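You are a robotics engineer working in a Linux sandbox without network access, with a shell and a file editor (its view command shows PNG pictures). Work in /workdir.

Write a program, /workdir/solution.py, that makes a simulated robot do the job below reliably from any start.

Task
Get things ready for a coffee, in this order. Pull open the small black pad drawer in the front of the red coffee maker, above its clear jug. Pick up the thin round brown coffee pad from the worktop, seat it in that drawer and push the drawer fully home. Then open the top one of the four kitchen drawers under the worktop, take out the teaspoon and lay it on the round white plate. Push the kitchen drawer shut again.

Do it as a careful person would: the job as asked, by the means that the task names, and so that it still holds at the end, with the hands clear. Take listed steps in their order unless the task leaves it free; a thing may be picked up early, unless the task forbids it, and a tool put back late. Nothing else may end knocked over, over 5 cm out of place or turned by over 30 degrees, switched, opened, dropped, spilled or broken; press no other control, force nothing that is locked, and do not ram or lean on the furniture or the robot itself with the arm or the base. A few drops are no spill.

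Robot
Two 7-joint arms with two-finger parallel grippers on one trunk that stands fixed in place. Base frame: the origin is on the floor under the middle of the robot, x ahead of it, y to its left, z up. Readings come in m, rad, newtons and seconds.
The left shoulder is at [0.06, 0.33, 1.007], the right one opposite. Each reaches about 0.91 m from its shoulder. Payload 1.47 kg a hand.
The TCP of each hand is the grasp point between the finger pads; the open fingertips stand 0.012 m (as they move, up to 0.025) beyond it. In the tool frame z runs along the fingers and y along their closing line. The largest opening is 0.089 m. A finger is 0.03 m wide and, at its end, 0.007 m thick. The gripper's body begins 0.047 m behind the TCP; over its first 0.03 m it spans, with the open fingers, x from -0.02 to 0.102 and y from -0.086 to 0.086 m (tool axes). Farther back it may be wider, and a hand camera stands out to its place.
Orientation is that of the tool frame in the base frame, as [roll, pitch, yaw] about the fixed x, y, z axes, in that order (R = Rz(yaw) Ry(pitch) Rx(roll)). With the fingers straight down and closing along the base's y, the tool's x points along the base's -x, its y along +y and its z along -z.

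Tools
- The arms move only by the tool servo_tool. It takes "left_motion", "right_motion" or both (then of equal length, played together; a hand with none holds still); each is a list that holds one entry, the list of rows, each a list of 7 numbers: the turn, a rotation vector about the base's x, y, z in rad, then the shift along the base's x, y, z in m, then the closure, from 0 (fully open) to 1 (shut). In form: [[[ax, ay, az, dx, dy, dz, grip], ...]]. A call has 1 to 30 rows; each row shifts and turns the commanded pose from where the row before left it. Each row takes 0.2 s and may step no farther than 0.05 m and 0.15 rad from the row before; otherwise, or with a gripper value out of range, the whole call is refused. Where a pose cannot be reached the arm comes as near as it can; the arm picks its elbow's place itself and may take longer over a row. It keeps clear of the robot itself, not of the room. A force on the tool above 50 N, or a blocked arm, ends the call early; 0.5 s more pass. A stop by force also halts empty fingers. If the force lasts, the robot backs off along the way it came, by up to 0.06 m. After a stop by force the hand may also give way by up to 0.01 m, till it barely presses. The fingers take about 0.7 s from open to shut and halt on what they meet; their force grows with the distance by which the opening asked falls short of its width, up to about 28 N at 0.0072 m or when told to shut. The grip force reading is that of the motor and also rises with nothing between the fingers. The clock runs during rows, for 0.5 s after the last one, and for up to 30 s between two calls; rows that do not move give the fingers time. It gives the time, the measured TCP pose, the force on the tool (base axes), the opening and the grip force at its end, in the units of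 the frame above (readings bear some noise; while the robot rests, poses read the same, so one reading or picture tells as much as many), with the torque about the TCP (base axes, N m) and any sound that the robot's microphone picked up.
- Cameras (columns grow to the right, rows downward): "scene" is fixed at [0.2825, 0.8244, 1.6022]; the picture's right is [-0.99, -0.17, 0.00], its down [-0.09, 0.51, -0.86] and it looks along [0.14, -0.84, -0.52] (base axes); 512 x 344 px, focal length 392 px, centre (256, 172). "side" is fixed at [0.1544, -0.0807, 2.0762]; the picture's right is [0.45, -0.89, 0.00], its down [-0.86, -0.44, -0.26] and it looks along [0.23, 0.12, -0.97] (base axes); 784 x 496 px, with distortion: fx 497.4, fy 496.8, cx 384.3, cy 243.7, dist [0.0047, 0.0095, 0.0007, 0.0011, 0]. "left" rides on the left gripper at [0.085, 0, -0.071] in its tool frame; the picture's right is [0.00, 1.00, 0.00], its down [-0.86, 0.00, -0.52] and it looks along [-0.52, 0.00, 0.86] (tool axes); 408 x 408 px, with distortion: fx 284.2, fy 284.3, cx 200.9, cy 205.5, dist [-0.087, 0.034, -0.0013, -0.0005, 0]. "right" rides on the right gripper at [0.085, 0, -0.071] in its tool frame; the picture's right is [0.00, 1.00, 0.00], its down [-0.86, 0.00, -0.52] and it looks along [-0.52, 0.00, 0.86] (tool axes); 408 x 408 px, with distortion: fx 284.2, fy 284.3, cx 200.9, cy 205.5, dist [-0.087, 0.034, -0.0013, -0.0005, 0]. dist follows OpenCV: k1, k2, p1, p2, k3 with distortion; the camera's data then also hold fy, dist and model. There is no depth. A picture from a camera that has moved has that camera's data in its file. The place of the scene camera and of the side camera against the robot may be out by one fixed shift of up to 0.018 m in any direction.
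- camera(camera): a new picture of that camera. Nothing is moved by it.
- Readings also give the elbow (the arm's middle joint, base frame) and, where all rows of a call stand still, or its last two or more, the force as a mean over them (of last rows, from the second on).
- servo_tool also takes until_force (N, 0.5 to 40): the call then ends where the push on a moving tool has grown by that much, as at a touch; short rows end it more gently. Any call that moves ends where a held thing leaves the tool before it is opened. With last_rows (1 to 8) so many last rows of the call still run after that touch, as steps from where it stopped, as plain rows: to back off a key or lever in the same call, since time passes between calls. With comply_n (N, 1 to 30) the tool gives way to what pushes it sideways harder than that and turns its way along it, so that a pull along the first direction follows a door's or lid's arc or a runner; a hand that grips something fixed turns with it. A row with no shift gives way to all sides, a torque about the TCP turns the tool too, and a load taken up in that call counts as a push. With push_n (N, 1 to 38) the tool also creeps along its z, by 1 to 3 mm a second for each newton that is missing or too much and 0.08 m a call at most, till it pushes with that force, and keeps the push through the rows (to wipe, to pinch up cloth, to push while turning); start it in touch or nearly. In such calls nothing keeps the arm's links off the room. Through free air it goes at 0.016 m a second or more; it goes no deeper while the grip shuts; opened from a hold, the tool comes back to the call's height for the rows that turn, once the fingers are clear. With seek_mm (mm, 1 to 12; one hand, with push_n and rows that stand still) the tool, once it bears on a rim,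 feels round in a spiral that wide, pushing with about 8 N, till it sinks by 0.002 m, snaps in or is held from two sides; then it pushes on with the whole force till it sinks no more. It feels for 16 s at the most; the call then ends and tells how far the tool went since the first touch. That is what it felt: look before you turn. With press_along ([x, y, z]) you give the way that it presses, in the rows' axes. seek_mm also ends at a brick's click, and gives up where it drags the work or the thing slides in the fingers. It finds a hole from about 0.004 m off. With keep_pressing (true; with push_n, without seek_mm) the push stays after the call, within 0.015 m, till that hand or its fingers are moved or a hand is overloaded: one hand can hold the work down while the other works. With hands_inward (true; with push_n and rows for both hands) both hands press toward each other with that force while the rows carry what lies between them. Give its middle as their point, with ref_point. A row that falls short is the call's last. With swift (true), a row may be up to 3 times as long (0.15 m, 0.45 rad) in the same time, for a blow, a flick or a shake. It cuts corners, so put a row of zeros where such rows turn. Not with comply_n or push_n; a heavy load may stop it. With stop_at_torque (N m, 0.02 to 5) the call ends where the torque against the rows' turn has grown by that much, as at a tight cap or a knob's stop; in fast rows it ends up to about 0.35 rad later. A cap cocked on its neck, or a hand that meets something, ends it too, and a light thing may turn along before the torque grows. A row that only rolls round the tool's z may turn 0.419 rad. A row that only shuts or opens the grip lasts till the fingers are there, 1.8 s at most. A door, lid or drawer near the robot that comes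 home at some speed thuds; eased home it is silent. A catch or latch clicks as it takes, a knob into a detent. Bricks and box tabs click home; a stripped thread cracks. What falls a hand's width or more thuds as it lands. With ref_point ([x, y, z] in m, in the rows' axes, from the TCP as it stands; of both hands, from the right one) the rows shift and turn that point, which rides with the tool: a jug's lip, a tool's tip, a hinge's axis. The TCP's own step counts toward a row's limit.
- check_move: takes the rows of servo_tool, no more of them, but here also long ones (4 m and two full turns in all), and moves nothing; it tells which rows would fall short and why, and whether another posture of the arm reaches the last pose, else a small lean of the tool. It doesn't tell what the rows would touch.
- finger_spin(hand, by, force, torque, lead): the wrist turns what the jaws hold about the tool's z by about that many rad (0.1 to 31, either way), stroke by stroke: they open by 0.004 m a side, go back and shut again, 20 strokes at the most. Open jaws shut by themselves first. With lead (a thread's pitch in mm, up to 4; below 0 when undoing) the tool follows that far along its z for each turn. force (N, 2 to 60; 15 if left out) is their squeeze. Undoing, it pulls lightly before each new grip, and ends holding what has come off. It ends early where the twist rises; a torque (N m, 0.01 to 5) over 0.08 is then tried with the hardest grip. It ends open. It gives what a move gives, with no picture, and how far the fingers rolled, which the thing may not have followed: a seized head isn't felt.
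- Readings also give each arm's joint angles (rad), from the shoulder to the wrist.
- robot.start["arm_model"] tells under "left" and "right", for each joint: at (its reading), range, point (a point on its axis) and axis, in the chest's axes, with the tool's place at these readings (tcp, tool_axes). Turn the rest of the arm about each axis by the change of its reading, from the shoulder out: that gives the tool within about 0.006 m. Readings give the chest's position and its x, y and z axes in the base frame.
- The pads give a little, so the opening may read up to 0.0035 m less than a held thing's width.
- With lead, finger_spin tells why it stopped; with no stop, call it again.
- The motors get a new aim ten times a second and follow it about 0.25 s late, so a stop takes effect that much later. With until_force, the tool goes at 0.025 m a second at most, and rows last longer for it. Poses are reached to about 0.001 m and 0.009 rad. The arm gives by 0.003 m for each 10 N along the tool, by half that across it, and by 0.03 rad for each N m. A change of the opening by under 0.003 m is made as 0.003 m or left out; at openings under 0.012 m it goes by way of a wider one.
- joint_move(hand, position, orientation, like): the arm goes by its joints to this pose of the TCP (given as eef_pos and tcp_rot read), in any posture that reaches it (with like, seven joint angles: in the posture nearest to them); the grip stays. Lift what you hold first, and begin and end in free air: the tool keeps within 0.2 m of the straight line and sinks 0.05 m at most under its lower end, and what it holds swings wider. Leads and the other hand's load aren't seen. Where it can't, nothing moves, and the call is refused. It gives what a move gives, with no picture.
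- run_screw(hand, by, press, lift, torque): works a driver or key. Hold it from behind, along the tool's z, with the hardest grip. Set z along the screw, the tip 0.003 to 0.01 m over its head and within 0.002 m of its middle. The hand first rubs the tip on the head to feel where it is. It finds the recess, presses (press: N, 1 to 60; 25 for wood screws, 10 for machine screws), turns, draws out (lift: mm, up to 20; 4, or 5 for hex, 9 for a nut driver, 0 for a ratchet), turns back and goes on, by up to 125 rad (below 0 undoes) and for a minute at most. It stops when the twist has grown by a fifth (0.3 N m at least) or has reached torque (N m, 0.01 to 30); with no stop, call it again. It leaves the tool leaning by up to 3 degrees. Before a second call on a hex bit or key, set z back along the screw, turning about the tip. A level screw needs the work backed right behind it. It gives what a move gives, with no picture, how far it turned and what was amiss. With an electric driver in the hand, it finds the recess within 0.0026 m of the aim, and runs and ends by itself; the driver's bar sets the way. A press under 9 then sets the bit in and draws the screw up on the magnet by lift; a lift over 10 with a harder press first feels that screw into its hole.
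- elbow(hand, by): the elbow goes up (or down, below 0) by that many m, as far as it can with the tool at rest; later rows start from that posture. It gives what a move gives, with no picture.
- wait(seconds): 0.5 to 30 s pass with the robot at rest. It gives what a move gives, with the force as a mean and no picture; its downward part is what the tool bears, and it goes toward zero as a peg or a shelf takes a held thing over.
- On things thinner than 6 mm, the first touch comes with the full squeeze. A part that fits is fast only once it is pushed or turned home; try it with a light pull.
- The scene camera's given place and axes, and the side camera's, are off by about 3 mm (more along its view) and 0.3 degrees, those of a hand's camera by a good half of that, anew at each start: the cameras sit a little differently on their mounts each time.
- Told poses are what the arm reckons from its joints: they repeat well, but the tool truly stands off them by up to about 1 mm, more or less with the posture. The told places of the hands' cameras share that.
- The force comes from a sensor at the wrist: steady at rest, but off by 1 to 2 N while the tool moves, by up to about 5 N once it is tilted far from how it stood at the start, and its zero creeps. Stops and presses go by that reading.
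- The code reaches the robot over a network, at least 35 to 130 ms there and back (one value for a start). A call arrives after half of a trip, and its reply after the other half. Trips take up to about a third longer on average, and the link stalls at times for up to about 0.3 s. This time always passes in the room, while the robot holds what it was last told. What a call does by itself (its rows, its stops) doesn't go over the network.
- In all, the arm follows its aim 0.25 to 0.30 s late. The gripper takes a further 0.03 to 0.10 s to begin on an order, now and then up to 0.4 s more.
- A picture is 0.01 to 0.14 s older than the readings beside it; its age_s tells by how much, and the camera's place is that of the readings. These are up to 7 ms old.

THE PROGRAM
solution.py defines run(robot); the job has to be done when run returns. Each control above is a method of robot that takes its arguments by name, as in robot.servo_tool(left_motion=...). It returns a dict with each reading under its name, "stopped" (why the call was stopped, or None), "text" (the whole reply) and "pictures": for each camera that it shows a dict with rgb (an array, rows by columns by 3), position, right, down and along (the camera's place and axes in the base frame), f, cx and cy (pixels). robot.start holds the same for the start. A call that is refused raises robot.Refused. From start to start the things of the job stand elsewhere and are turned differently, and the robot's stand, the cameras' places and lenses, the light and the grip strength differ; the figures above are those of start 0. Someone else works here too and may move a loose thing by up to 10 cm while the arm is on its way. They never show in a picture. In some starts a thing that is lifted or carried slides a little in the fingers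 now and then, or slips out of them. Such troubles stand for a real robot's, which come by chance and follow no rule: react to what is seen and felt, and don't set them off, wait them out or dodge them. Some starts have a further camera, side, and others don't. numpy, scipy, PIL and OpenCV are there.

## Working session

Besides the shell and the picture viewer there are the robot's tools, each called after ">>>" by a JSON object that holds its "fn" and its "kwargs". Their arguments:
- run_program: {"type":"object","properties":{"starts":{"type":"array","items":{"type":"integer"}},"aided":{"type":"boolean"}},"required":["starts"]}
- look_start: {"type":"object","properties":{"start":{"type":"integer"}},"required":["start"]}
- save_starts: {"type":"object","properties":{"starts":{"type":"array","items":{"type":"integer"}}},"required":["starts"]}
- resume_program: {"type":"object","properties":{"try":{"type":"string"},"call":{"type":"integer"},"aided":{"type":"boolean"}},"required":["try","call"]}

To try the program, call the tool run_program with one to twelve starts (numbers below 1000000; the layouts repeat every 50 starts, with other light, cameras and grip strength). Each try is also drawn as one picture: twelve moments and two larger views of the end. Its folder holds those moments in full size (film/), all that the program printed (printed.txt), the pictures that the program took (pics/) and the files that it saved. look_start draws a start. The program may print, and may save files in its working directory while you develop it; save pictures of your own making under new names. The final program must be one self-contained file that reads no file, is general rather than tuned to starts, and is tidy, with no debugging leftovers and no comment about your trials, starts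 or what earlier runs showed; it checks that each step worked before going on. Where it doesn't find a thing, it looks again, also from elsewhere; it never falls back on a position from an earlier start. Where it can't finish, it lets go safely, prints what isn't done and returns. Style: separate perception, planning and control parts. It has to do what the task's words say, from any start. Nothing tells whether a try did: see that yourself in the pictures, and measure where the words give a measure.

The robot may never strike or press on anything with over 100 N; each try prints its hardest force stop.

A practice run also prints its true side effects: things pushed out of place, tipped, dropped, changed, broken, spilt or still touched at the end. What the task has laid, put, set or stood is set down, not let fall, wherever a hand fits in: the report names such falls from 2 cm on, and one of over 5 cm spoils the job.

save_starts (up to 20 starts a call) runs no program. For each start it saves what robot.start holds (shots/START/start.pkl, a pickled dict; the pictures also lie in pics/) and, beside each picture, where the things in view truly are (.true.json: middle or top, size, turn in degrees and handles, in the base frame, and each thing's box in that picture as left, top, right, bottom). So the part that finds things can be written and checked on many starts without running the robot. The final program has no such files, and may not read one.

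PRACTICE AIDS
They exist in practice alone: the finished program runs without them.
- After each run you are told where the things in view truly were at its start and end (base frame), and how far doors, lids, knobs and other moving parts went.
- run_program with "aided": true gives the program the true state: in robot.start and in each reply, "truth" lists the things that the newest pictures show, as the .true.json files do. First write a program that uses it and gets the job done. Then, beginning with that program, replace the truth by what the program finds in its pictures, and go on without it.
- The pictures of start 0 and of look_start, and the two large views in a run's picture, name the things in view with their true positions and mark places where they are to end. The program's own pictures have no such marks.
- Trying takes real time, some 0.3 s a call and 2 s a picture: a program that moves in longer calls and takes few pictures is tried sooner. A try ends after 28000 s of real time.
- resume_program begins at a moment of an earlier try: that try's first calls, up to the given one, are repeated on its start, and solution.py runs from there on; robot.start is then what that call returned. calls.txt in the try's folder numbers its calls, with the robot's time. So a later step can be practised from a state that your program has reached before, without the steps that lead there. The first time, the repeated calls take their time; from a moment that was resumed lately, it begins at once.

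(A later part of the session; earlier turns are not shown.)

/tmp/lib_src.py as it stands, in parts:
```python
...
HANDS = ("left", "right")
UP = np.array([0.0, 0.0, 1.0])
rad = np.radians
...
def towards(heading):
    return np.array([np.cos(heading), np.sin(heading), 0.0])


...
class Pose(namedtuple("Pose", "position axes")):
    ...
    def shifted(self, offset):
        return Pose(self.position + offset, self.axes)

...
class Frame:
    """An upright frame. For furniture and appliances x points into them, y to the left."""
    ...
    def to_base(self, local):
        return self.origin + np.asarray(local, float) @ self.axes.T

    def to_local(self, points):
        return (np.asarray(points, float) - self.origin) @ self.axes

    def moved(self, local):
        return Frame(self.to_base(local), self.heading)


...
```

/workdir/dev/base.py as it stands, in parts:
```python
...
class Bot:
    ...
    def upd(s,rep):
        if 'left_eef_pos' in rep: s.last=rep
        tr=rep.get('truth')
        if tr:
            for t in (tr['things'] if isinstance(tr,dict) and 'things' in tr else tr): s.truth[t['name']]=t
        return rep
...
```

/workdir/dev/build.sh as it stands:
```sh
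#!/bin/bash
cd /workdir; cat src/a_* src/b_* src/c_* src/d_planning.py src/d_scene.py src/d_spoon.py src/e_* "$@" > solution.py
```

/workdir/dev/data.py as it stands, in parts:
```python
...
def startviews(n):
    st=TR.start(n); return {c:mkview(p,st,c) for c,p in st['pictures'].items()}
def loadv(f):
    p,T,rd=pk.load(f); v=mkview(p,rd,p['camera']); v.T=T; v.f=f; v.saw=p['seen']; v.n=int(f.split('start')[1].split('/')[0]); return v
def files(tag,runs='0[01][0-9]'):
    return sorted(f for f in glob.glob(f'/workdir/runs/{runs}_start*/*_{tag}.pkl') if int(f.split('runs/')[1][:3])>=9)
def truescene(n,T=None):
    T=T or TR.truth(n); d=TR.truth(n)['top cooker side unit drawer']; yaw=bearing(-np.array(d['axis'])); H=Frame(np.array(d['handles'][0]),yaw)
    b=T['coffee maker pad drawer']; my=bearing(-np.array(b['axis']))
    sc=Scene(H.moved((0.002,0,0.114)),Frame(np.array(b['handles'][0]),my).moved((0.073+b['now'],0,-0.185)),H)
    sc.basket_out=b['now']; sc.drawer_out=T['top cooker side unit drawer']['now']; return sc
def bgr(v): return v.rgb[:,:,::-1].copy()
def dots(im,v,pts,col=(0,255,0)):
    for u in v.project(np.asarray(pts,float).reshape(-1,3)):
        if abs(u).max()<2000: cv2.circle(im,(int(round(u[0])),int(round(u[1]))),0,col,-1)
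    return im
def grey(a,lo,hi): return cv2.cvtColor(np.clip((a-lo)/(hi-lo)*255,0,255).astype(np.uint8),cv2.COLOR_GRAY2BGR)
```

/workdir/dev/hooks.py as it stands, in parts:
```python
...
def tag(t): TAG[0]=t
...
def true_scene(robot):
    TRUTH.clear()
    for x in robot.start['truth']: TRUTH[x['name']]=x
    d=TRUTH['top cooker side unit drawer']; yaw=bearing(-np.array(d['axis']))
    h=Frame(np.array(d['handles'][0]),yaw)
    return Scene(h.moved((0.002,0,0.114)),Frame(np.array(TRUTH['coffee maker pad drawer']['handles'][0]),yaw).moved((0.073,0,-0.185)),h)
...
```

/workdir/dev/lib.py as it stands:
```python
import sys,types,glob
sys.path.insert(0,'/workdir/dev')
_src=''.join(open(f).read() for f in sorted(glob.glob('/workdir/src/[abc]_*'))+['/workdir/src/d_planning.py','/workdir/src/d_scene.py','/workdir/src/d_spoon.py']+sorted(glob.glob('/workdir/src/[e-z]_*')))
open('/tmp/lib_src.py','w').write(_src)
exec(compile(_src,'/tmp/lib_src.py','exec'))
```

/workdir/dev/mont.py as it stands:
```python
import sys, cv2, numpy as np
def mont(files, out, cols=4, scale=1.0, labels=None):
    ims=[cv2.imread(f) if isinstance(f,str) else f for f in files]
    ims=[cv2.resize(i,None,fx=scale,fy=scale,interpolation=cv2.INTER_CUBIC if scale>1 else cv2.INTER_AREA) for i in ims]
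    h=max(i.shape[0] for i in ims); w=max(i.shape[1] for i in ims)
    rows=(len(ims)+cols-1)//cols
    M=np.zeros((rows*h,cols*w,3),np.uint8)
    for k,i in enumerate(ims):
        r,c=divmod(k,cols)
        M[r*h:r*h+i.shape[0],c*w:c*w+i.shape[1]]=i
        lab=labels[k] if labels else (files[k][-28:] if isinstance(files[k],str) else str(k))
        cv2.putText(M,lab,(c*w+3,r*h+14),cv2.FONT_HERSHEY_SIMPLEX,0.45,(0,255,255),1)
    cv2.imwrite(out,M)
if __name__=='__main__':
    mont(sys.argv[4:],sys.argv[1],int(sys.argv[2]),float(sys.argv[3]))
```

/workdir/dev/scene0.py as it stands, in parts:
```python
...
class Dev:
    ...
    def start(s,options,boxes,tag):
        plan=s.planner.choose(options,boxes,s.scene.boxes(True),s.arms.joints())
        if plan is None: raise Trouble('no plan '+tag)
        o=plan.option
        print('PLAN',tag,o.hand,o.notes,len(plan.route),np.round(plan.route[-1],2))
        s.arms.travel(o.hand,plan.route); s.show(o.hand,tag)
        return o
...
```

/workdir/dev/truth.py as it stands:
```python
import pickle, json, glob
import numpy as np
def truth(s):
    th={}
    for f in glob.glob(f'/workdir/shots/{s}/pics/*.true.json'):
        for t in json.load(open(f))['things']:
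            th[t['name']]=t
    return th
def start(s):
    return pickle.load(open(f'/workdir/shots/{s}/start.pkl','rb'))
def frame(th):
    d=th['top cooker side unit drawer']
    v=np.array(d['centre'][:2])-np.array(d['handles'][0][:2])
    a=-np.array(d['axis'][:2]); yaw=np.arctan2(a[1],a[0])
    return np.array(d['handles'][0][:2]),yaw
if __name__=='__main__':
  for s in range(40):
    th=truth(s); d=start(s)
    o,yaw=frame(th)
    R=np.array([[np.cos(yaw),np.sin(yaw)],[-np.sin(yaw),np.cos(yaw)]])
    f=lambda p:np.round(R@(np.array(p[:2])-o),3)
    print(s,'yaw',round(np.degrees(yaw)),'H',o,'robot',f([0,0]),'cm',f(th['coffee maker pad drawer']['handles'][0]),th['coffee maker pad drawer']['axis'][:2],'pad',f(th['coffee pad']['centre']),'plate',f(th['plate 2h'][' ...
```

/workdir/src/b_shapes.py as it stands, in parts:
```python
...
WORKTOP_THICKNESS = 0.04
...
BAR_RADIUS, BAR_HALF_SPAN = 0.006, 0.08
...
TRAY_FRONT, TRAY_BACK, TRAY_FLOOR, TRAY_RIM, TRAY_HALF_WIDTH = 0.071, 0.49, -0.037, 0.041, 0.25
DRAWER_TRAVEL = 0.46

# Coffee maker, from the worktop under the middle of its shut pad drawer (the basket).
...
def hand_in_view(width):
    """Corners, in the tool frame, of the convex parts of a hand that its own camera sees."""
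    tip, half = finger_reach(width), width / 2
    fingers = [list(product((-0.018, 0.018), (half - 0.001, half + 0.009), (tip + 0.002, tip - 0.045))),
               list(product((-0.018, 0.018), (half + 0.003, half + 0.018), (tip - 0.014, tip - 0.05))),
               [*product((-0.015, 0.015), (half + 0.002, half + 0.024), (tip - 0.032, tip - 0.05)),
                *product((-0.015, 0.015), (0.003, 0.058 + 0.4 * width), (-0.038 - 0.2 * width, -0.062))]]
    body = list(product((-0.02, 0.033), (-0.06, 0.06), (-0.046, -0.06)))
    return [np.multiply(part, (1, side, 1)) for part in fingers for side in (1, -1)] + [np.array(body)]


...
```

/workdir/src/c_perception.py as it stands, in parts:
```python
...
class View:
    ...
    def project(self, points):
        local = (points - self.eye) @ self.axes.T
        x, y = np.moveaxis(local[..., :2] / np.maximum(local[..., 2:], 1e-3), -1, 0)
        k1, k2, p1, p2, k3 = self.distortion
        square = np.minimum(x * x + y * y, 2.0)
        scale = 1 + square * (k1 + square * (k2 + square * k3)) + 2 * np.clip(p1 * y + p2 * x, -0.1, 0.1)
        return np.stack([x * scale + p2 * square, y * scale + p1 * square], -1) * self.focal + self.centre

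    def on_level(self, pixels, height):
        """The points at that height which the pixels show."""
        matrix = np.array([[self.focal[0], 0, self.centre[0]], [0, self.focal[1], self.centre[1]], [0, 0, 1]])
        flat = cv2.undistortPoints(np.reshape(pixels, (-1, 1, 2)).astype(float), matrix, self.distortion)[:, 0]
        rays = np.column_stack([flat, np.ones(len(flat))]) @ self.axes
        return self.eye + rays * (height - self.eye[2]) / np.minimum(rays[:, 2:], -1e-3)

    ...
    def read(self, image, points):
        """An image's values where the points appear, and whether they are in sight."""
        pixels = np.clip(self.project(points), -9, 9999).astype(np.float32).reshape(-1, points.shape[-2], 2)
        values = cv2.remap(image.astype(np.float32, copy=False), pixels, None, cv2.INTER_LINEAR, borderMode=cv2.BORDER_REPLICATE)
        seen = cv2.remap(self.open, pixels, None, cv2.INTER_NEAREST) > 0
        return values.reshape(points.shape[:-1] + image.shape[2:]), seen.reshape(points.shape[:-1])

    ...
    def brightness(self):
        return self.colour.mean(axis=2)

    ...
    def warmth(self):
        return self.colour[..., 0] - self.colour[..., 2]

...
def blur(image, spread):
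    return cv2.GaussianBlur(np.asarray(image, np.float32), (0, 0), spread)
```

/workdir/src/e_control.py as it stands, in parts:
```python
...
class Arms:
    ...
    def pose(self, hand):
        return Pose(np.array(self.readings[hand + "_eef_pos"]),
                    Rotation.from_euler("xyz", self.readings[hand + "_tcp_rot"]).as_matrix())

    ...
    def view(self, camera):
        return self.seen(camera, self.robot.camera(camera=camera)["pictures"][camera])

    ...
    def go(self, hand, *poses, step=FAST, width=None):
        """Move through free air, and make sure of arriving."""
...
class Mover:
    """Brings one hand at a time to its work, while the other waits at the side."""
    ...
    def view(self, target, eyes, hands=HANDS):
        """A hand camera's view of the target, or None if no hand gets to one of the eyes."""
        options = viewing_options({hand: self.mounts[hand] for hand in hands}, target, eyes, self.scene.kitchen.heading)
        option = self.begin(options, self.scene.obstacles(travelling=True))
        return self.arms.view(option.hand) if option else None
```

View /workdir/view/m1.png

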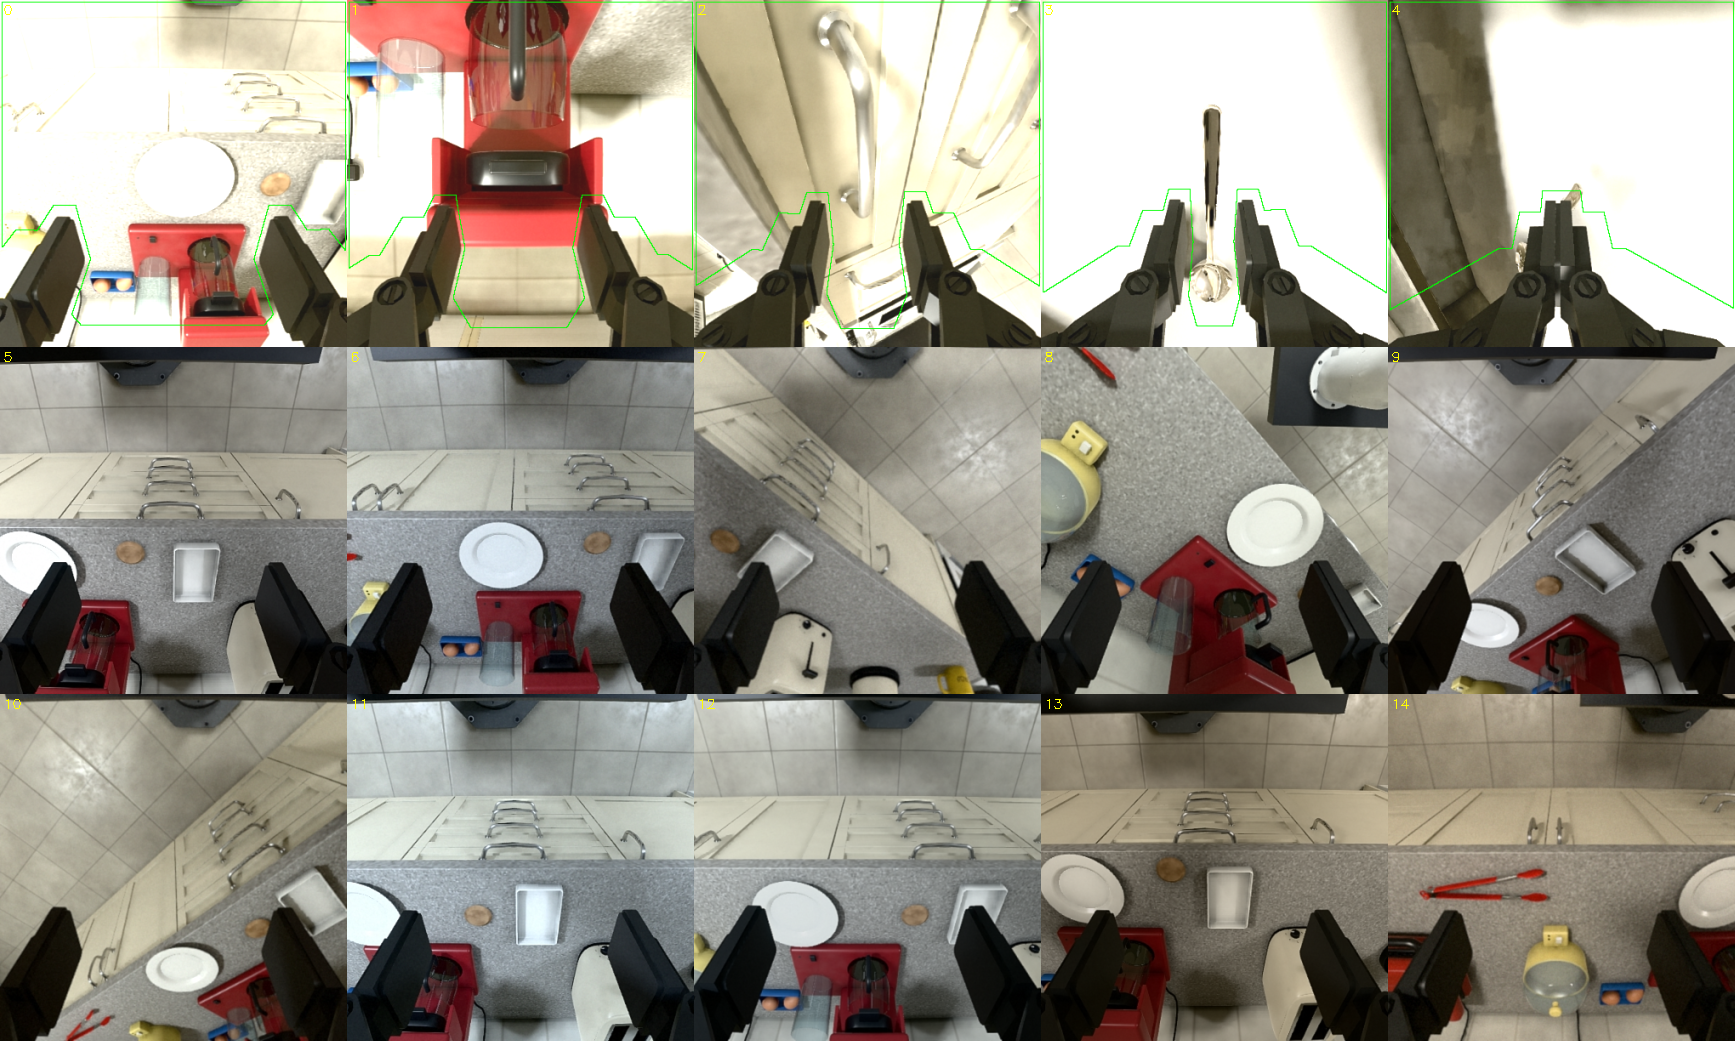

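```bash
cd /workdir; python3 - <<'EOF'
s=open('/workdir/src/b_shapes.py').read()
a=s.index("    fingers = [list(product((-0.018"); b=s.index("    return [np.multiply(part")
s=s[:a]+'''    fingers = [list(product((-0.017, 0.017), (half - 0.001, half + 0.008), (tip + 0.001, tip - 0.045))),
               list(product((-0.016, 0.016), (half + 0.003, half + 0.014), (tip - 0.017, tip - 0.05))),
               [*product((-0.012, 0.012), (half + 0.002, half + 0.02), (tip - 0.038, tip - 0.05)),
                *product((-0.012, 0.012), (0.004, 0.05 + 0.4 * width), (-0.046 - 0.2 * width, -0.062))]]
    body = list(product((-0.02, 0.031), (-0.06, 0.06), (-0.048, -0.06)))
'''+s[b:]
open('/workdir/src/b_shapes.py','w').write(s)
import sys; sys.path.insert(0,'dev'); import truth as TR, numpy as np
P=np.array([[*TR.start(n)['left_eef_pos'],*TR.start(n)['right_eef_pos'],*np.abs(TR.start(n)['left_tcp_rot']),*np.abs(TR.start(n)['right_tcp_rot'])] for n in range(40)]); print(P.min(0),P.max(0))
EOF
cat > dev/e9.py <<'EOF'
def run(robot):
    sc=true_scene(robot); M=Mover(robot,sc); A=M.arms
    for h in HANDS:
        A.go(h,A.pose(h).shifted((-0.06,0,0))); tag('pair'+h); A.view(h)
EOF
dev/build.sh dev/hooks.py dev/e9.py
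```

```text
[ 0.2657 -0.0584  1.2726  0.1526 -0.609   1.2721  3.136   0.      3.138
  3.14    0.      3.138 ] [ 3.4870e-01  2.0790e-01  1.3153e+00  3.4790e-01 -4.9600e-02  1.3204e+00
  3.1420e+00  4.0000e-03  3.1420e+00  3.1420e+00  3.0000e-03  3.1420e+00]
```

>>> {"fn": "run_program", "kwargs": {"starts": [1,3,27,32,35,20,30,38], "aided": true}}

```text
start 1: the program ran to its end; ended at 2 s after 4 calls; force stops 0; side effects: none; picture: runs/016_start1/film.png
truly, at the start (base frame, m): coffee maker pad drawer middle [0.54, -0.54, 1.09], slid to -0.0 (shut 0.0, open 0.115); coffee pad middle [0.542, -0.353, 0.915], turned -14.0 degrees; top cooker side unit drawer middle [0.649, -0.376, 0.778], slid to 0.0 (shut 0.0, open 0.475); plate 2h top [0.337, -0.476, 0.915], turned -132.0 degrees; egg boiler switch middle [0.166, -0.818, 0.943], turned to -10.0 degrees (shut -10.0, open 10.0); egg boiler lid middle [0.234, -0.898, 1.023], turned -135.0 degrees; plate middle [0.337, -0.476, 0.921], turned -132.0 degrees; coffee maker switch middle [0.414, -0.612, 0.943], turned to -10.0 degrees (shut -10.0, open 10.0); coffee maker tank middle [0.493, -0.688, 1.01], turned -135.0 degrees; egg boiler middle [0.218, -0.882, 0.945], turned -135.0 degrees
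truly, at the end (base frame, m): coffee maker pad drawer middle [0.54, -0.54, 1.09], slid to -0.0 (shut 0.0, open 0.115); coffee pad middle [0.542, -0.353, 0.915], turned -14.0 degrees; top cooker side unit drawer middle [0.649, -0.376, 0.778], slid to 0.0 (shut 0.0, open 0.475); plate 2h top [0.337, -0.476, 0.915], turned -132.0 degrees; egg boiler switch middle [0.166, -0.818, 0.943], turned to -10.0 degrees (shut -10.0, open 10.0); egg boiler lid middle [0.234, -0.898, 1.023], turned -135.0 degrees; tongs middle [-0.056, -0.827, 0.925], turned 50.0 degrees; plate middle [0.337, -0.476, 0.921], turned -132.0 degrees
truly, parts that move: coffee maker pad drawer slides from 0 (shut) to 115 (open) mm: -0 at the start, -0 to -0 on the way, -0 at the end; top cooker side unit drawer slides from 0 (shut) to 475 (open) mm: 0 at the start, 0 to 0 on the way, 0 at the end; egg boiler switch turns from -10 (shut) to 10 (open) degrees: -10 at the start, -10 to -10 on the way, -10 at the end; coffee maker switch turns from -10 (shut) to 10 (open) degrees: -10 at the start, -10 to -10 on the way, -10 at the end

start 3: the program ran to its end; ended at 2 s after 4 calls; force stops 0; side effects: none; picture: runs/016_start3/film.png
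truly, at the start (base frame, m): coffee maker pad drawer middle [0.858, 0.151, 1.09], slid to -0.0 (shut 0.0, open 0.115); coffee pad middle [0.651, 0.102, 0.915], turned -124.0 degrees; coffee basket top [0.866, 0.159, 1.083], turned -45.0 degrees; top cooker side unit drawer middle [0.694, 0.26, 0.778], slid to 0.0 (shut 0.0, open 0.475); plate 2h top [0.8, -0.084, 0.915], turned 45.0 degrees
truly, at the end (base frame, m): coffee maker pad drawer middle [0.858, 0.151, 1.09], slid to -0.0 (shut 0.0, open 0.115); coffee pad middle [0.651, 0.102, 0.915], turned -124.0 degrees; coffee basket top [0.866, 0.159, 1.083], turned -45.0 degrees; top cooker side unit drawer middle [0.694, 0.26, 0.778], slid to 0.0 (shut 0.0, open 0.475); plate 2h top [0.8, -0.084, 0.915], turned 45.0 degrees
truly, parts that move: coffee maker pad drawer slides from 0 (shut) to 115 (open) mm: -0 at the start, -0 to -0 on the way, -0 at the end; top cooker side unit drawer slides from 0 (shut) to 475 (open) mm: 0 at the start, 0 to 0 on the way, 0 at the end

start 27: the program ran to its end; ended at 2 s after 4 calls; force stops 0; side effects: none; picture: runs/016_start27/film.png
truly, at the start (base frame, m): coffee maker pad drawer middle [0.714, -0.05, 1.09], slid to -0.0 (shut 0.0, open 0.115); coffee pad middle [0.474, 0.069, 0.915], turned 70.0 degrees; coffee basket top [0.725, -0.05, 1.083], turned -90.0 degrees; top cooker side unit drawer middle [0.675, 0.143, 0.778], slid to 0.0 (shut 0.0, open 0.475); plate 2h top [0.526, -0.144, 0.915], turned -6.0 degrees; tongs middle [0.495, -0.675, 0.925], turned 95.0 degrees
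truly, at the end (base frame, m): coffee maker pad drawer middle [0.714, -0.05, 1.09], slid to -0.0 (shut 0.0, open 0.115); coffee pad middle [0.474, 0.069, 0.915], turned 70.0 degrees; coffee basket top [0.725, -0.05, 1.083], turned -90.0 degrees; top cooker side unit drawer middle [0.675, 0.143, 0.778], slid to 0.0 (shut 0.0, open 0.475); plate 2h top [0.526, -0.144, 0.915], turned -6.0 degrees
truly, parts that move: coffee maker pad drawer slides from 0 (shut) to 115 (open) mm: -0 at the start, -0 to -0 on the way, -0 at the end; top cooker side unit drawer slides from 0 (shut) to 475 (open) mm: 0 at the start, 0 to 0 on the way, 0 at the end

start 32: the program ran to its end; ended at 2 s after 4 calls; force stops 0; side effects: none; picture: runs/016_start32/film.png
truly, at the start (base frame, m): coffee maker pad drawer middle [0.505, -0.575, 1.09], slid to -0.0 (shut 0.0, open 0.115); coffee pad middle [0.482, -0.36, 0.915], turned -49.0 degrees; top cooker side unit drawer middle [0.614, -0.411, 0.778], slid to 0.0 (shut 0.0, open 0.475); plate 2h top [0.269, -0.58, 0.915], turned -45.0 degrees; plate middle [0.269, -0.58, 0.921], turned -45.0 degrees; coffee maker switch middle [0.379, -0.647, 0.943], turned to -10.0 degrees (shut -10.0, open 10.0); egg boiler lid middle [0.198, -0.933, 1.023], turned -135.0 degrees; egg boiler switch middle [0.13, -0.854, 0.943], turned to -10.0 degrees (shut -10.0, open 10.0); coffee maker tank middle [0.458, -0.723, 1.01], turned -135.0 degrees
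truly, at the end (base frame, m): coffee maker pad drawer middle [0.505, -0.575, 1.09], slid to -0.0 (shut 0.0, open 0.115); coffee pad middle [0.482, -0.36, 0.915], turned -49.0 degrees; top cooker side unit drawer middle [0.614, -0.411, 0.778], slid to 0.0 (shut 0.0, open 0.475); plate 2h top [0.269, -0.58, 0.915], turned -45.0 degrees; plate middle [0.269, -0.58, 0.921], turned -45.0 degrees; egg boiler switch middle [0.13, -0.854, 0.943], turned to -10.0 degrees (shut -10.0, open 10.0); egg boiler lid middle [0.198, -0.933, 1.023], turned -135.0 degrees
truly, parts that move: coffee maker pad drawer slides from 0 (shut) to 115 (open) mm: -0 at the start, -0 to -0 on the way, -0 at the end; top cooker side unit drawer slides from 0 (shut) to 475 (open) mm: 0 at the start, 0 to 0 on the way, 0 at the end; coffee maker switch turns from -10 (shut) to 10 (open) degrees: -10 at the start, -10 to -10 on the way, -10 at the end; egg boiler switch turns from -10 (shut) to 10 (open) degrees: -10 at the start, -10 to -10 on the way, -10 at the end

start 35: the program ran to its end; ended at 2 s after 4 calls; force stops 0; side effects: none; picture: runs/016_start35/film.png
truly, at the start (base frame, m): coffee maker pad drawer middle [0.505, -0.504, 1.09], slid to -0.0 (shut 0.0, open 0.115); coffee pad middle [0.451, -0.291, 0.915], turned -68.0 degrees; top cooker side unit drawer middle [0.614, -0.341, 0.778], slid to 0.0 (shut 0.0, open 0.475); plate 2h top [0.292, -0.435, 0.915], turned 30.0 degrees; plate middle [0.292, -0.435, 0.921], turned 30.0 degrees; coffee jug middle [0.498, -0.497, 0.992], turned -135.0 degrees; coffee maker switch middle [0.379, -0.577, 0.943], turned to -10.0 degrees (shut -10.0, open 10.0); coffee maker middle [0.493, -0.574,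 1.035], turned -135.0 degrees; coffee maker tank middle [0.458, -0.652, 1.01], turned -135.0 degrees
truly, at the end (base frame, m): coffee maker pad drawer middle [0.505, -0.504, 1.09], slid to -0.0 (shut 0.0, open 0.115); coffee pad middle [0.451, -0.291, 0.915], turned -68.0 degrees; coffee basket top [0.513, -0.512, 1.083], turned -135.0 degrees; top cooker side unit drawer middle [0.614, -0.341, 0.778], slid to 0.0 (shut 0.0, open 0.475); plate 2h top [0.292, -0.435, 0.915], turned 30.0 degrees; plate middle [0.292, -0.435, 0.921], turned 30.0 degrees; coffee maker switch middle [0.379, -0.577, 0.943], turned to -10.0 degrees (shut -10.0, open 10.0); coffee jug middle [0.498, -0.497, 0.992], turned -135.0 degrees
truly, parts that move: coffee maker pad drawer slides from 0 (shut) to 115 (open) mm: -0 at the start, -0 to -0 on the way, -0 at the end; top cooker side unit drawer slides from 0 (shut) to 475 (open) mm: 0 at the start, 0 to 0 on the way, 0 at the end; coffee maker switch turns from -10 (shut) to 10 (open) degrees: -10 at the start, -10 to -10 on the way, -10 at the end

start 20: the program ran to its end; ended at 2 s after 4 calls; force stops 0; side effects: none; picture: runs/016_start20/film.png
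truly, at the start (base frame, m): coffee maker pad drawer middle [0.764, -0.1, 1.09], slid to -0.0 (shut 0.0, open 0.115); coffee pad middle [0.606, 0.01, 0.915], turned 1.0 degrees; coffee basket top [0.775, -0.1, 1.083], turned -90.0 degrees; top cooker side unit drawer middle [0.725, 0.093, 0.778], slid to 0.0 (shut 0.0, open 0.475); plate 2h top [0.6, -0.27, 0.915], turned 0.0 degrees
truly, at the end (base frame, m): coffee maker pad drawer middle [0.764, -0.1, 1.09], slid to -0.0 (shut 0.0, open 0.115); coffee pad middle [0.606, 0.01, 0.915], turned 1.0 degrees; coffee basket top [0.775, -0.1, 1.083], turned -90.0 degrees; top cooker side unit drawer middle [0.725, 0.093, 0.778], slid to 0.0 (shut 0.0, open 0.475); plate 2h top [0.6, -0.27, 0.915], turned 0.0 degrees
truly, parts that move: coffee maker pad drawer slides from 0 (shut) to 115 (open) mm: -0 at the start, -0 to -0 on the way, -0 at the end; top cooker side unit drawer slides from 0 (shut) to 475 (open) mm: 0 at the start, 0 to 0 on the way, 0 at the end

start 30: the program ran to its end; ended at 2 s after 4 calls; force stops 0; side effects: none; picture: runs/016_start30/film.png
truly, at the start (base frame, m): coffee maker pad drawer middle [0.714, -0.05, 1.09], slid to -0.0 (shut 0.0, open 0.115); coffee pad middle [0.536, 0.066, 0.915], turned 84.0 degrees; coffee basket top [0.725, -0.05, 1.083], turned -90.0 degrees; top cooker side unit drawer middle [0.675, 0.143, 0.778], slid to 0.0 (shut 0.0, open 0.475); plate 2h top [0.55, -0.22, 0.915], turned 0.0 degrees; tongs middle [0.495, -0.675, 0.925], turned 95.0 degrees
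truly, at the end (base frame, m): coffee maker pad drawer middle [0.714, -0.05, 1.09], slid to -0.0 (shut 0.0, open 0.115); coffee pad middle [0.536, 0.066, 0.915], turned 84.0 degrees; coffee basket top [0.725, -0.05, 1.083], turned -90.0 degrees; top cooker side unit drawer middle [0.675, 0.143, 0.778], slid to 0.0 (shut 0.0, open 0.475); plate 2h top [0.55, -0.22, 0.915], turned 0.0 degrees
truly, parts that move: coffee maker pad drawer slides from 0 (shut) to 115 (open) mm: -0 at the start, -0 to -0 on the way, -0 at the end; top cooker side unit drawer slides from 0 (shut) to 475 (open) mm: 0 at the start, 0 to 0 on the way, 0 at the end

start 38: the program ran to its end; ended at 2 s after 4 calls; force stops 0; side effects: none; picture: runs/016_start38/film.png
truly, at the start (base frame, m): coffee maker pad drawer middle [0.764, -0.05, 1.09], slid to -0.0 (shut 0.0, open 0.115); coffee pad middle [0.543, 0.063, 0.915], turned 54.0 degrees; coffee basket top [0.775, -0.05, 1.083], turned -90.0 degrees; top cooker side unit drawer middle [0.725, 0.143, 0.778], slid to 0.0 (shut 0.0, open 0.475); plate 2h top [0.555, -0.292, 0.915], turned -2.0 degrees
truly, at the end (base frame, m): coffee maker pad drawer middle [0.764, -0.05, 1.09], slid to -0.0 (shut 0.0, open 0.115); coffee pad middle [0.543, 0.063, 0.915], turned 54.0 degrees; coffee basket top [0.775, -0.05, 1.083], turned -90.0 degrees; top cooker side unit drawer middle [0.725, 0.143, 0.778], slid to 0.0 (shut 0.0, open 0.475); plate 2h top [0.555, -0.292, 0.915], turned -2.0 degrees
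truly, parts that move: coffee maker pad drawer slides from 0 (shut) to 115 (open) mm: -0 at the start, -0 to -0 on the way, -0 at the end; top cooker side unit drawer slides from 0 (shut) to 475 (open) mm: 0 at the start, 0 to 0 on the way, 0 at the end
```

```bash
cd /workdir; cat >> src/c_perception.py <<'EOF'


def find_worktop(pairs):
    """The worktop's front edge, or None, from pairs of views that were taken a short way apart.

    Its speckles look alike in both views only when they are taken to lie at the right height."""
    def sweep(first, second):
        pixels = np.stack(np.meshgrid(*map(np.arange, first.open.shape[::-1])), -1)
        rays = first.on_level(pixels, first.eye[2] - 1).reshape(*first.open.shape, 3) - first.eye
        one, two = (blur(view.brightness, 0.7) - blur(view.brightness, 2.0) for view in (first, second))
        one, two = (np.clip(detail / np.sqrt(blur(detail ** 2, 2.0) + 1e-5), -2, 2) for detail in (one, two))
        for height in heights:
            other, seen = second.read(two, first.eye + rays * (first.eye[2] - height))
            yield ((blur(one * other, 4.0) / np.sqrt(blur(one ** 2, 4.0) * blur(other ** 2, 4.0) + 1e-3)) * seen * first.open)[::3, ::3]

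    heights = np.arange(0.7, 1.1, 0.005)
    volumes = [np.array(list(sweep(*pair))) for pair in pairs]
    support = sum(np.maximum(volume - 0.4, 0).sum(axis=(1, 2)) for volume in volumes)
    level = np.argmax(support)
    height = np.average(heights, weights=np.maximum(support - 0.6 * support[level], 0) * (np.abs(heights - heights[level]) < 0.02))
    points = []
    for (first, _), volume in zip(pairs, volumes):
        level_here = (volume[level] > 0.5) & (np.abs(volume.argmax(0) - level) <= 2)
        level_here = ndimage.binary_opening(level_here, np.ones((5, 5)))
        points.append(first.on_level(3 * np.argwhere(level_here)[:, ::-1], height) if level_here.any() else np.zeros((0, 3)))
    points = np.vstack(points)
    if len(points) < 500:
        return None
    edges = []
    for heading in rad(np.arange(-90, 90.1, 0.5)):
        counts, bins = np.histogram(points @ towards(heading), np.arange(0, 1.2, 0.004))
        before = np.concatenate([[0], np.cumsum(counts)])
        step = before[10:] - 3 * before[:-10]
        edges.append((step.max(), bins[step.argmax()], heading))
    _, distance, heading = max(edges)
    return Frame(distance * towards(heading) + height * UP, heading)
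EOF
cat > dev/t.py <<'EOF'
from data import *
for d in sorted(glob.glob('/workdir/runs/016_start*')):
    n=int(d.split('start')[1]); V=startviews(n); t=time.time()
    K=find_worktop([(V[h],loadv(glob.glob(d+f'/*pair{h}.pkl')[0])) for h in HANDS]); sc=truescene(n)
    print(n,np.round(sc.kitchen.to_local(K.origin),4),round(np.degrees(K.heading-sc.kitchen.heading),2),round(time.time()-t,1))
EOF
cd dev; python3 t.py
```

```text
1 [-0.0073 -0.1889 -0.0041] 0.5 3.7
20 [-0.016  -0.097   0.0034] -0.5 3.0
27 [-0.006  -0.143  -0.0003] 0.0 2.8
3 [-0.0098  0.3076  0.0041] 0.0 2.5
30 [-0.01   -0.143  -0.0032] 0.0 2.4
32 [-0.0081 -0.1346  0.0015] 1.0 2.4
35 [-0.0019 -0.1856 -0.0015] 1.0 2.6
38 [-0.012  -0.1471 -0.0008] -0.5 2.5
```

```bash
cd /workdir; grep -l "NO VIEW" runs/0{09,12,15}*/log.txt | while read f; do echo $f $(grep "NO VIEW" $f); done; cat > dev/t.py <<'EOF'
from data import *
ims=[]
line=np.array([(0.041,-0.064,0),(0.012,-0.064,0),(0.002,-0.054,0),(0,0,0),(0.002,0.054,0),(0.012,0.064,0),(0.041,0.064,0)])
for tag,n in (('handlehigh',0),('handlelow',0),('handlehigh',9),('handlelow',9),('handlehigh',22),('handlelow',4)):
    v=loadv([f for f in files(tag) if f'start{n}/' in f][-1]); sc=truescene(n)
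    c=v.project(sc.handle.origin).astype(int); sl=np.s_[max(0,c[1]-90):c[1]+80,max(0,c[0]-130):c[0]+130]
    im=dots(bgr(v),v,sc.handle.to_base(line)); dots(im,v,sc.kitchen.to_base([(0,y,z) for y in np.arange(-.2,.2,.02) for z in (0,-.04)]),(0,0,255))
    w=v.warmth-np.median(v.warmth[sl]); b=v.brightness-np.median(v.brightness[sl])
    ims+=[im[sl],grey(w,-.25,.15)[sl],grey(b,-1,.4)[sl]]
mont(ims,'/workdir/view/m1.png',6,1.2)
EOF
cd dev; python3 t.py
```

```text
(no output)
```

View /workdir/view/m1.png

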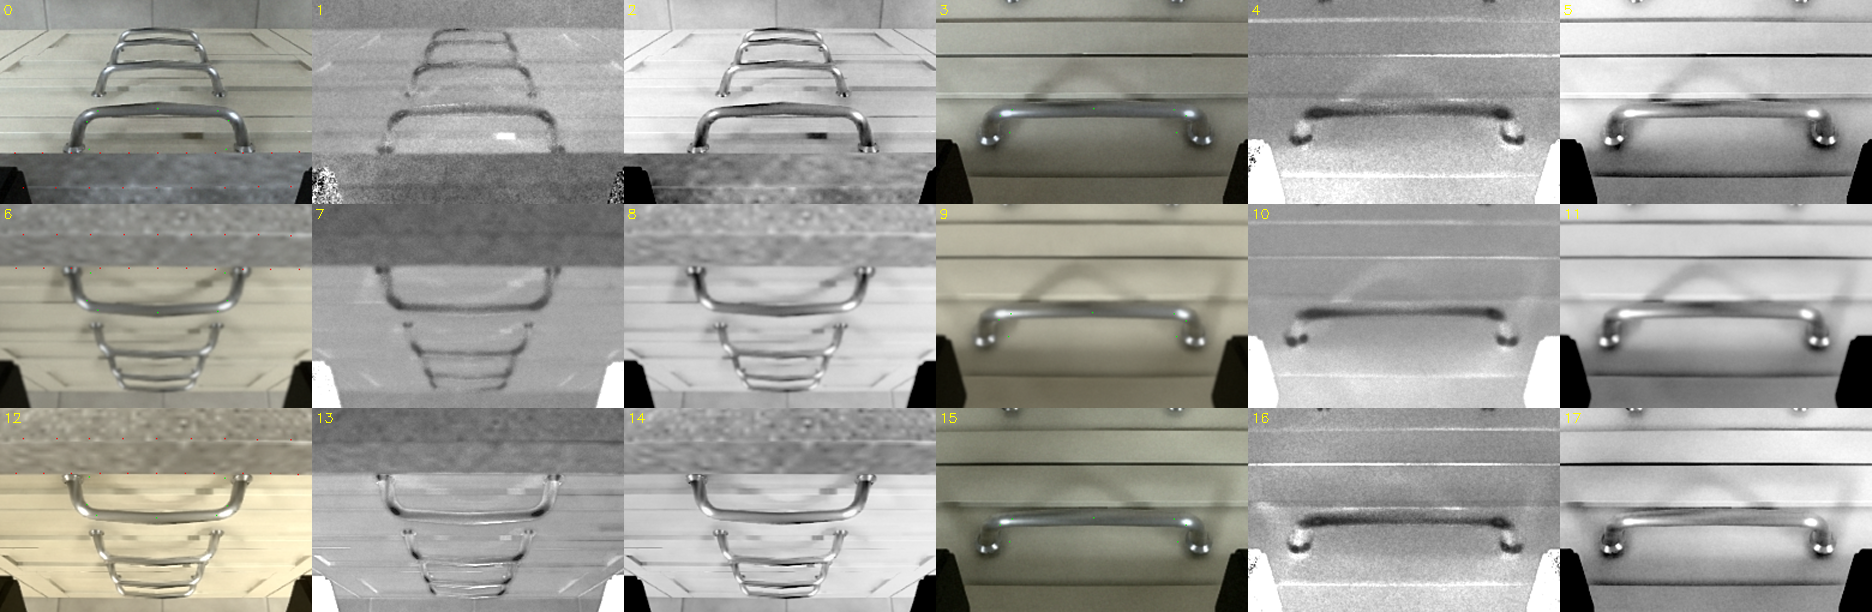

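```bash
cd /workdir; cat >> src/c_perception.py <<'EOF'


def climb(score, steps):
    """The offsets, each of about the size of its step, at which the score is highest; and that score."""
    simplex = np.vstack([np.zeros(len(steps)), np.diag(steps)])
    best = optimize.minimize(lambda offsets: -score(offsets), simplex[0], method="Nelder-Mead",
                             options=dict(initial_simplex=simplex, xatol=1e-4, fatol=1e-5))
    return best.x, -best.fun


def across(view, line):
    """Unit vectors that cross a line (second last axis) squarely as the view shows it."""
    vectors = np.cross(np.gradient(line, axis=-2), line - view.eye)
    return vectors / np.linalg.norm(vectors, axis=-1, keepdims=True)


def refine_edge(views, kitchen, level_known=True):
    """Move the worktop's edge to where its grey face meets the cream of the units below."""
    views = [view for view in views if kitchen.to_local(view.eye)[0] < -0.08]
    images = [blur(view.warmth + 0.3 * view.brightness, 0.8) for view in views]
    middle = np.mean([kitchen.to_local(view.eye)[1] for view in views] or [0])
    line = np.linspace((0, -0.7, -WORKTOP_THICKNESS), (0, 0.7, -WORKTOP_THICKNESS), 140)

    def frame(inward, swing, rise=0.0):
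        return Frame(kitchen.to_base((inward, middle, rise)), kitchen.heading + swing)

    def score(offsets):
        points, total = frame(*offsets).to_base(line), 0.0
        for view, image in zip(views, images):
            step = across(view, points) * np.linalg.norm(points - view.eye, axis=1, keepdims=True) * 1.5 / view.focal[0]
            (under, over), seen = view.read(image, np.array([points + step, points - step]))
            total += np.sum(np.clip(under - over, -0.25, 0.25) * seen.all(0))
        return total

    kitchen = frame(*max(product(np.arange(-0.02, 0.03, 0.002), rad(np.arange(-2, 2.1, 0.4))), key=score)) if views else kitchen
    middle = 0.0
    return frame(*climb(score, (0.001, 0.002) if level_known else (0.001, 0.002, 0.001))[0]) if views else kitchen


def handle_contrast(view, image, lines):
    """How much darker and greyer than their surroundings handles with these middle lines are."""
    offsets = BAR_RADIUS * across(view, lines)
    (left, inner_left, inner_right, right), seen = view.read(image, np.array([lines + share * offsets for share in (-1.5, -0.6, 0.6, 1.5)]))
    contrast = np.clip(left - inner_left, -0.4, 0.4) + np.clip(right - inner_right, -0.4, 0.4)
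    return np.mean((contrast - 0.5 * np.minimum(np.abs(left - right), 0.8)) * seen.all(0), axis=-1)


def handle_images(views):
    return [blur(view.brightness + view.warmth, 0.6) for view in views]


def find_handle(views, kitchen):
    """The top one of the four handles that stand in a column under the worktop, or None."""
    places = np.array([(x, y, -BAR_DEPTH) for x in (-0.008, -0.004, 0, 0.004) for y in np.arange(-1.0, 1.0, 0.004)])
    column = HANDLE_LINE - DRAWER_PITCH * np.arange(4)[:, None, None] * UP
    lines = kitchen.to_base(places[:, None, None] + column)
    scores = [handle_contrast(view, image, lines).mean(1).reshape(4, -1).max(0) for view, image in zip(views, handle_images(views))]
    score = np.max(scores, axis=0)
    find_handle.score = score
    return kitchen.moved((0, places[score.argmax(), 1], -BAR_DEPTH)) if score.max() > 0.05 else None


def refine_handle(views, handle):
    """The handle's place from near views, or None if they do not show it there."""
    images = handle_images(views)

    def score(offsets):
        return sum(handle_contrast(view, image, handle.to_base(HANDLE_LINE + np.asarray(offsets)[..., None, :])) for view, image in zip(views, images))

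    trials = np.array(list(product(np.arange(-0.016, 0.0161, 0.002), repeat=3)))
    handle = handle.moved(trials[score(trials).argmax()])
    offsets, best = climb(score, (0.001, 0.001, 0.001))
    refine_handle.score = best / len(views)
    return handle.moved(offsets) if best > 0.1 * len(views) else None
EOF
python3 - <<'EOF'
s=open('/workdir/src/b_shapes.py').read()
s=s.replace('''DRAWER_TRAVEL = 0.46
''','''DRAWER_TRAVEL, DRAWER_PITCH, BAR_DEPTH = 0.46, 0.1435, 0.114
HANDLE_LINE = np.array([(0.034, 0.073, 0), (0.027, 0.073, 0), (0.02, 0.073, 0), (0.013, 0.071, 0), (0.007, 0.066, 0)]
                       + [(0.07 * y, y, 0) for y in (0.058, 0.046, 0.033, 0.02, 0.007)])
HANDLE_LINE = np.vstack([HANDLE_LINE, HANDLE_LINE[::-1] * (1, -1, 1)])
''')
open('/workdir/src/b_shapes.py','w').write(s)
EOF
cat > dev/t.py <<'EOF'
from data import *
import lib
# fit the handle's shape
Vs=[loadv(f) for t in ('handlehigh','handlelow','handlenear') for f in files(t)]; Hs=[truescene(v.n).handle for v in Vs]; Is=handle_images(Vs)
def line(p):
    y,x0,x1,c,z=p[:5]; r=c
    L=np.array([(0.034,y,z),(0.027,y,z),(0.02,y,z)]+[(x1+r-r*np.sin(a),y-r+r*np.cos(a),z) for a in rad([25,55])]+[(x0+(x1-x0)*t/0.058,t,z) for t in (0.056,0.046,0.033,0.02,0.007)])
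    return np.vstack([L,L[::-1]*(1,-1,1)])
p0=np.array([0.073,0,0.004,0.014,0])
o,b=climb(lambda d:np.mean([handle_contrast(v,i,H.to_base(line(p0+d))) for v,i,H in zip(Vs,Is,Hs)]),[0.001]*5); print(np.round(p0+o,4),b); print(np.round(line(p0+o)[:10],4))
for n in range(40):
    V=startviews(n); sc=truescene(n); rng=np.random.default_rng(n)
    K=Frame(sc.kitchen.to_base((rng.uniform(-.016,0),sc.kitchen.to_local(np.zeros(3))[1],rng.uniform(-.004,.004))),sc.kitchen.heading+rad(rng.uniform(-1,1)))
    t=time.time(); K=refine_edge([V['left'],V['right']],K); H=find_handle([V['left'],V['right']],K); s=find_handle.score; i=s.argmax(); s2=s[np.abs(np.arange(len(s))-i)>40].max()
    print(n,np.round(K.to_local(sc.kitchen.origin)[[0,2]],4),round(np.degrees(K.heading-sc.kitchen.heading),2),H and np.round(sc.handle.to_local(H.origin)[1],3),round(s.max(),3),round(s2,3),round(time.time()-t,1))
EOF
cd dev; python3 t.py
```

```text
[ 0.0745 -0.0015  0.0037  0.0173  0.0011] 0.3745095431804657
[[ 0.034   0.0745  0.0011]
 [ 0.027   0.0745  0.0011]
 [ 0.02    0.0745  0.0011]
 [ 0.0137  0.0729  0.0011]
 [ 0.0068  0.0671  0.0011]
 [ 0.0035  0.056   0.0011]
 [ 0.0026  0.046   0.0011]
 [ 0.0015  0.033   0.0011]
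 [ 0.0003  0.02    0.0011]
 [-0.0009  0.007   0.0011]]
0 [-0.0003  0.0018] -0.03 -0.003 0.212 0.059 0.3
1 [ 0.0015 -0.0036] 0.16 0.0 0.194 0.043 0.2
2 [-0.      0.0016] 0.01 0.003 0.184 0.048 0.2
3 [-0.0016  0.0021] -0.11 0.003 0.183 0.044 0.2
4 [-0.0028 -0.0001] -0.08 -0.002 0.187 0.028 0.2
5 [ 0.0035 -0.0025] 0.03 -0.001 0.235 0.032 0.2
6 [0.003  0.0013] 0.05 -0.0 0.198 0.07 0.2
7 [ 0.0023 -0.0032] -0.18 -0.006 0.208 0.066 0.2
8 [ 0.0037 -0.0039] 0.01 -0.004 0.248 0.03 0.2
9 [-0.0038  0.0017] -0.52 0.002 0.147 0.047 0.2
10 [-0.0014  0.0023] -0.08 -0.002 0.198 0.062 0.2
11 [0.0019 0.    ] -0.07 -0.003 0.24 0.033 0.2
12 [ 0.0028 -0.0036] 0.03 0.0 0.159 0.065 0.2
13 [ 0.0023 -0.0028] -0.01 -0.001 0.196 0.051 0.2
14 [0.0023 0.0011] -0.09 -0.007 0.188 0.027 0.2
15 [ 0.0026 -0.0025] -0.03 0.002 0.239 0.032 0.2
16 [0.0013 0.0006] 0.09 -0.003 0.17 0.022 0.2
17 [-0.002   0.0027] -0.15 0.003 0.212 0.052 0.2
18 [ 0.0006 -0.0017] -0.3 -0.001 0.209 0.047 0.3
19 [ 0.0017 -0.0034] -0.0 -0.0 0.187 0.046 0.2
20 [0.0018 0.0003] -0.05 -0.001 0.194 0.078 0.2
21 [-0.0005 -0.0008] 0.08 0.002 0.208 0.026 0.2
22 [-0.0014  0.0024] 0.12 0.0 0.257 0.028 0.2
23 [ 0.0017 -0.0011] -0.14 -0.004 0.205 0.038 0.2
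24 [0.0027 0.0008] 0.27 -0.006 0.218 0.019 0.2
25 [0.0032 0.004 ] 0.19 -0.009 0.242 0.021 0.2
26 [-0.0004  0.0021] -0.04 -0.002 0.194 0.062 0.2
27 [0.0002 0.0015] 0.16 -0.002 0.251 0.016 0.2
28 [ 0.0013 -0.0031] -0.12 0.004 0.248 0.02 0.2
29 [ 0.0031 -0.0001] 0.23 -0.001 0.209 0.035 0.2
30 [0.0016 0.0006] 0.01 -0.003 0.18 0.034 0.2
31 [0.0005 0.0035] 0.26 -0.002 0.201 0.032 0.2
32 [ 0.0026 -0.0006] -0.18 -0.002 0.171 0.034 0.2
33 [ 0.0028 -0.0005] -0.14 0.004 0.212 0.06 0.2
34 [ 0.0022 -0.003 ] -0.09 -0.001 0.22 0.035 0.2
35 [-0.0025  0.0003] 0.11 -0.0 0.216 0.064 0.2
36 [-0.0008  0.0008] -0.23 0.001 0.189 0.046 0.2
37 [-0.0001 -0.0013] -0.07 0.0 0.232 0.012 0.2
38 [0.0008 0.002 ] 0.07 -0.002 0.183 0.064 0.2
39 [ 0.0029 -0.0003] -0.17 0.001 0.209 0.069 0.2
```

```bash
cd /workdir; python3 - <<'EOF'
s=open('/workdir/src/b_shapes.py').read()
a=s.index("HANDLE_LINE = np.array"); b=s.index("HANDLE_LINE = np.vstack")
s=s[:a]+'''HANDLE_LINE = np.array([(0.034, 0.0745, 0), (0.027, 0.0745, 0), (0.02, 0.0745, 0), (0.0137, 0.073, 0), (0.0068, 0.067, 0)]
                       + [(0.09 * y - 0.0015, y, 0) for y in (0.056, 0.046, 0.033, 0.02, 0.007)])
'''+s[b:]
open('/workdir/src/b_shapes.py','w').write(s)
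EOF
sed -i 's/if score.max() > 0.05 else None/if score.max() > 0.11 else None/' src/c_perception.py
cat > dev/t.py <<'EOF'
from data import *
E=[]
for f in files('handlehigh'):
    d=f.rsplit('/',1)[0]; hi=loadv(f); lo=loadv(glob.glob(d+'/*handlelow.pkl')[0]); nr=loadv(glob.glob(d+'/*handlenear.pkl')[0]); sc=truescene(hi.n); rng=np.random.default_rng(hi.n)
    H0=sc.handle.moved(rng.uniform(-.008,.008,3)); t=time.time(); r=[]
    for vs in ([hi,lo],[hi,lo,nr]):
        H=refine_handle(vs,H0); r+=[*(1000*sc.handle.to_local(H.origin)),100*refine_handle.score]
    K=refine_edge([hi,lo],Frame(sc.kitchen.to_base(rng.uniform(-.004,.004,3)),sc.kitchen.heading+0.01),False); e=sc.kitchen.to_local(K.origin)
    r+=[1000*e[0],1000*e[2],np.degrees(K.heading-sc.kitchen.heading)*10]; E.append(r)
    print(d[-11:],hi.cam[0],lo.cam[0],nr.cam[0],np.round(r,1),round(time.time()-t,1))
print(np.round(np.mean(E,0),1),np.round(np.std(E,0),1))
EOF
cd dev; python3 -c "
import numpy as np; np.set_printoptions(linewidth=200,suppress=True)
exec(open('t.py').read())"; sed -i '1a import numpy as np; np.set_printoptions(linewidth=200,suppress=True)' data.py
```

```text
/009_start0 r r r [-0.2  1.8  0.8 50.7  1.   1.7 -0.3 46.3 -0.5  0.9 -0.4] 0.4
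009_start22 r r r [-0.8 -0.   2.1 45.5 -0.5 -0.1  1.3 39.8 -1.8  1.4  0.3] 0.4
009_start23 r r r [ 1.2  1.   1.7 56.9  2.1  0.6  0.4 47.4  0.8  1.4  0.9] 0.3
009_start32 r r r [ 0.4  0.3  1.2 39.6 -0.1  0.5  2.  31.9 -0.7  1.5  1.8] 0.4
/009_start4 r r r [-0.3  0.1  0.8 52.  -0.8  0.1  1.4 39.2 -1.   0.8  0.1] 0.3
/009_start8 l r r [-2.1 -1.5  3.4 48.4 -1.7 -0.9  2.6 41.7 -0.8 -2.1 -1. ] 0.4
/012_start0 r r r [ 0.2  1.7  0.8 51.4  1.3  1.5 -0.5 47.4 -0.5  1.  -0.5] 0.4
/012_start2 r r r [-0.8 -0.9  1.8 49.7 -1.1 -0.9  2.9 40.8 -0.9  1.9  1.1] 0.3
012_start22 r r r [-0.8 -0.2  1.8 45.2 -0.6 -0.2  1.2 41.9 -1.9  1.4  0.5] 0.4
/012_start6 r r r [-1.1  0.  -0.8 52.6 -1.8 -0.   0.4 38.7 -4.7  2.9 -0. ] 0.4
/012_start7 r r r [ 0.2 -0.5  0.7 57.7 -0.8  0.1  2.1 46.7 -1.3  0.4  0.4] 0.4
/012_start9 r r r [ 3.6  0.4 -3.4 49.9  1.7  0.9  1.9 30.8 -0.8  4.5 -1.4] 0.4
015_start10 r r r [ 0.4  1.6  0.5 51.  -1.3  1.6  2.7 38.7 22.9 -2.6 -2.4] 0.3
015_start11 r r r [-0.  -0.5 -0.  48.5  0.1 -0.7  0.1 40.1 -3.9  5.  -0.3] 0.4
015_start12 r r r [-0.2 -2.1  0.9 46.7 -1.5 -2.1  3.1 37.5  1.7 -1.7  0.4] 0.3
015_start13 r r r [-0.3 -0.6  1.1 52.6 -0.  -0.1  0.3 46.1 -1.4  1.   0.4] 0.3
015_start15 r r r [-0.5  0.3  0.3 48.4 -1.   0.2  0.9 41.2 -1.6  0.7  1.6] 0.4
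015_start16 r r r [ 2.4 -1.6  0.2 53.6  1.6 -2.3  1.7 38.4  1.1 -0.6 -0.2] 0.3
015_start17 r r r [ 0.6  0.7  0.1 52.1  0.2  0.4  0.9 44.8 -0.6  0.3 -2. ] 0.4
015_start22 r r r [-0.8  0.1  2.1 45.2 -0.3  0.1  1.3 39.5 -1.6  1.5  1. ] 0.4
[ 0.1  0.   0.8 49.9 -0.2  0.   1.3 40.9  0.1  1.   0. ] [1.2 1.  1.3 4.1 1.1 1.  1.  4.5 5.4 1.8 1.1]
```

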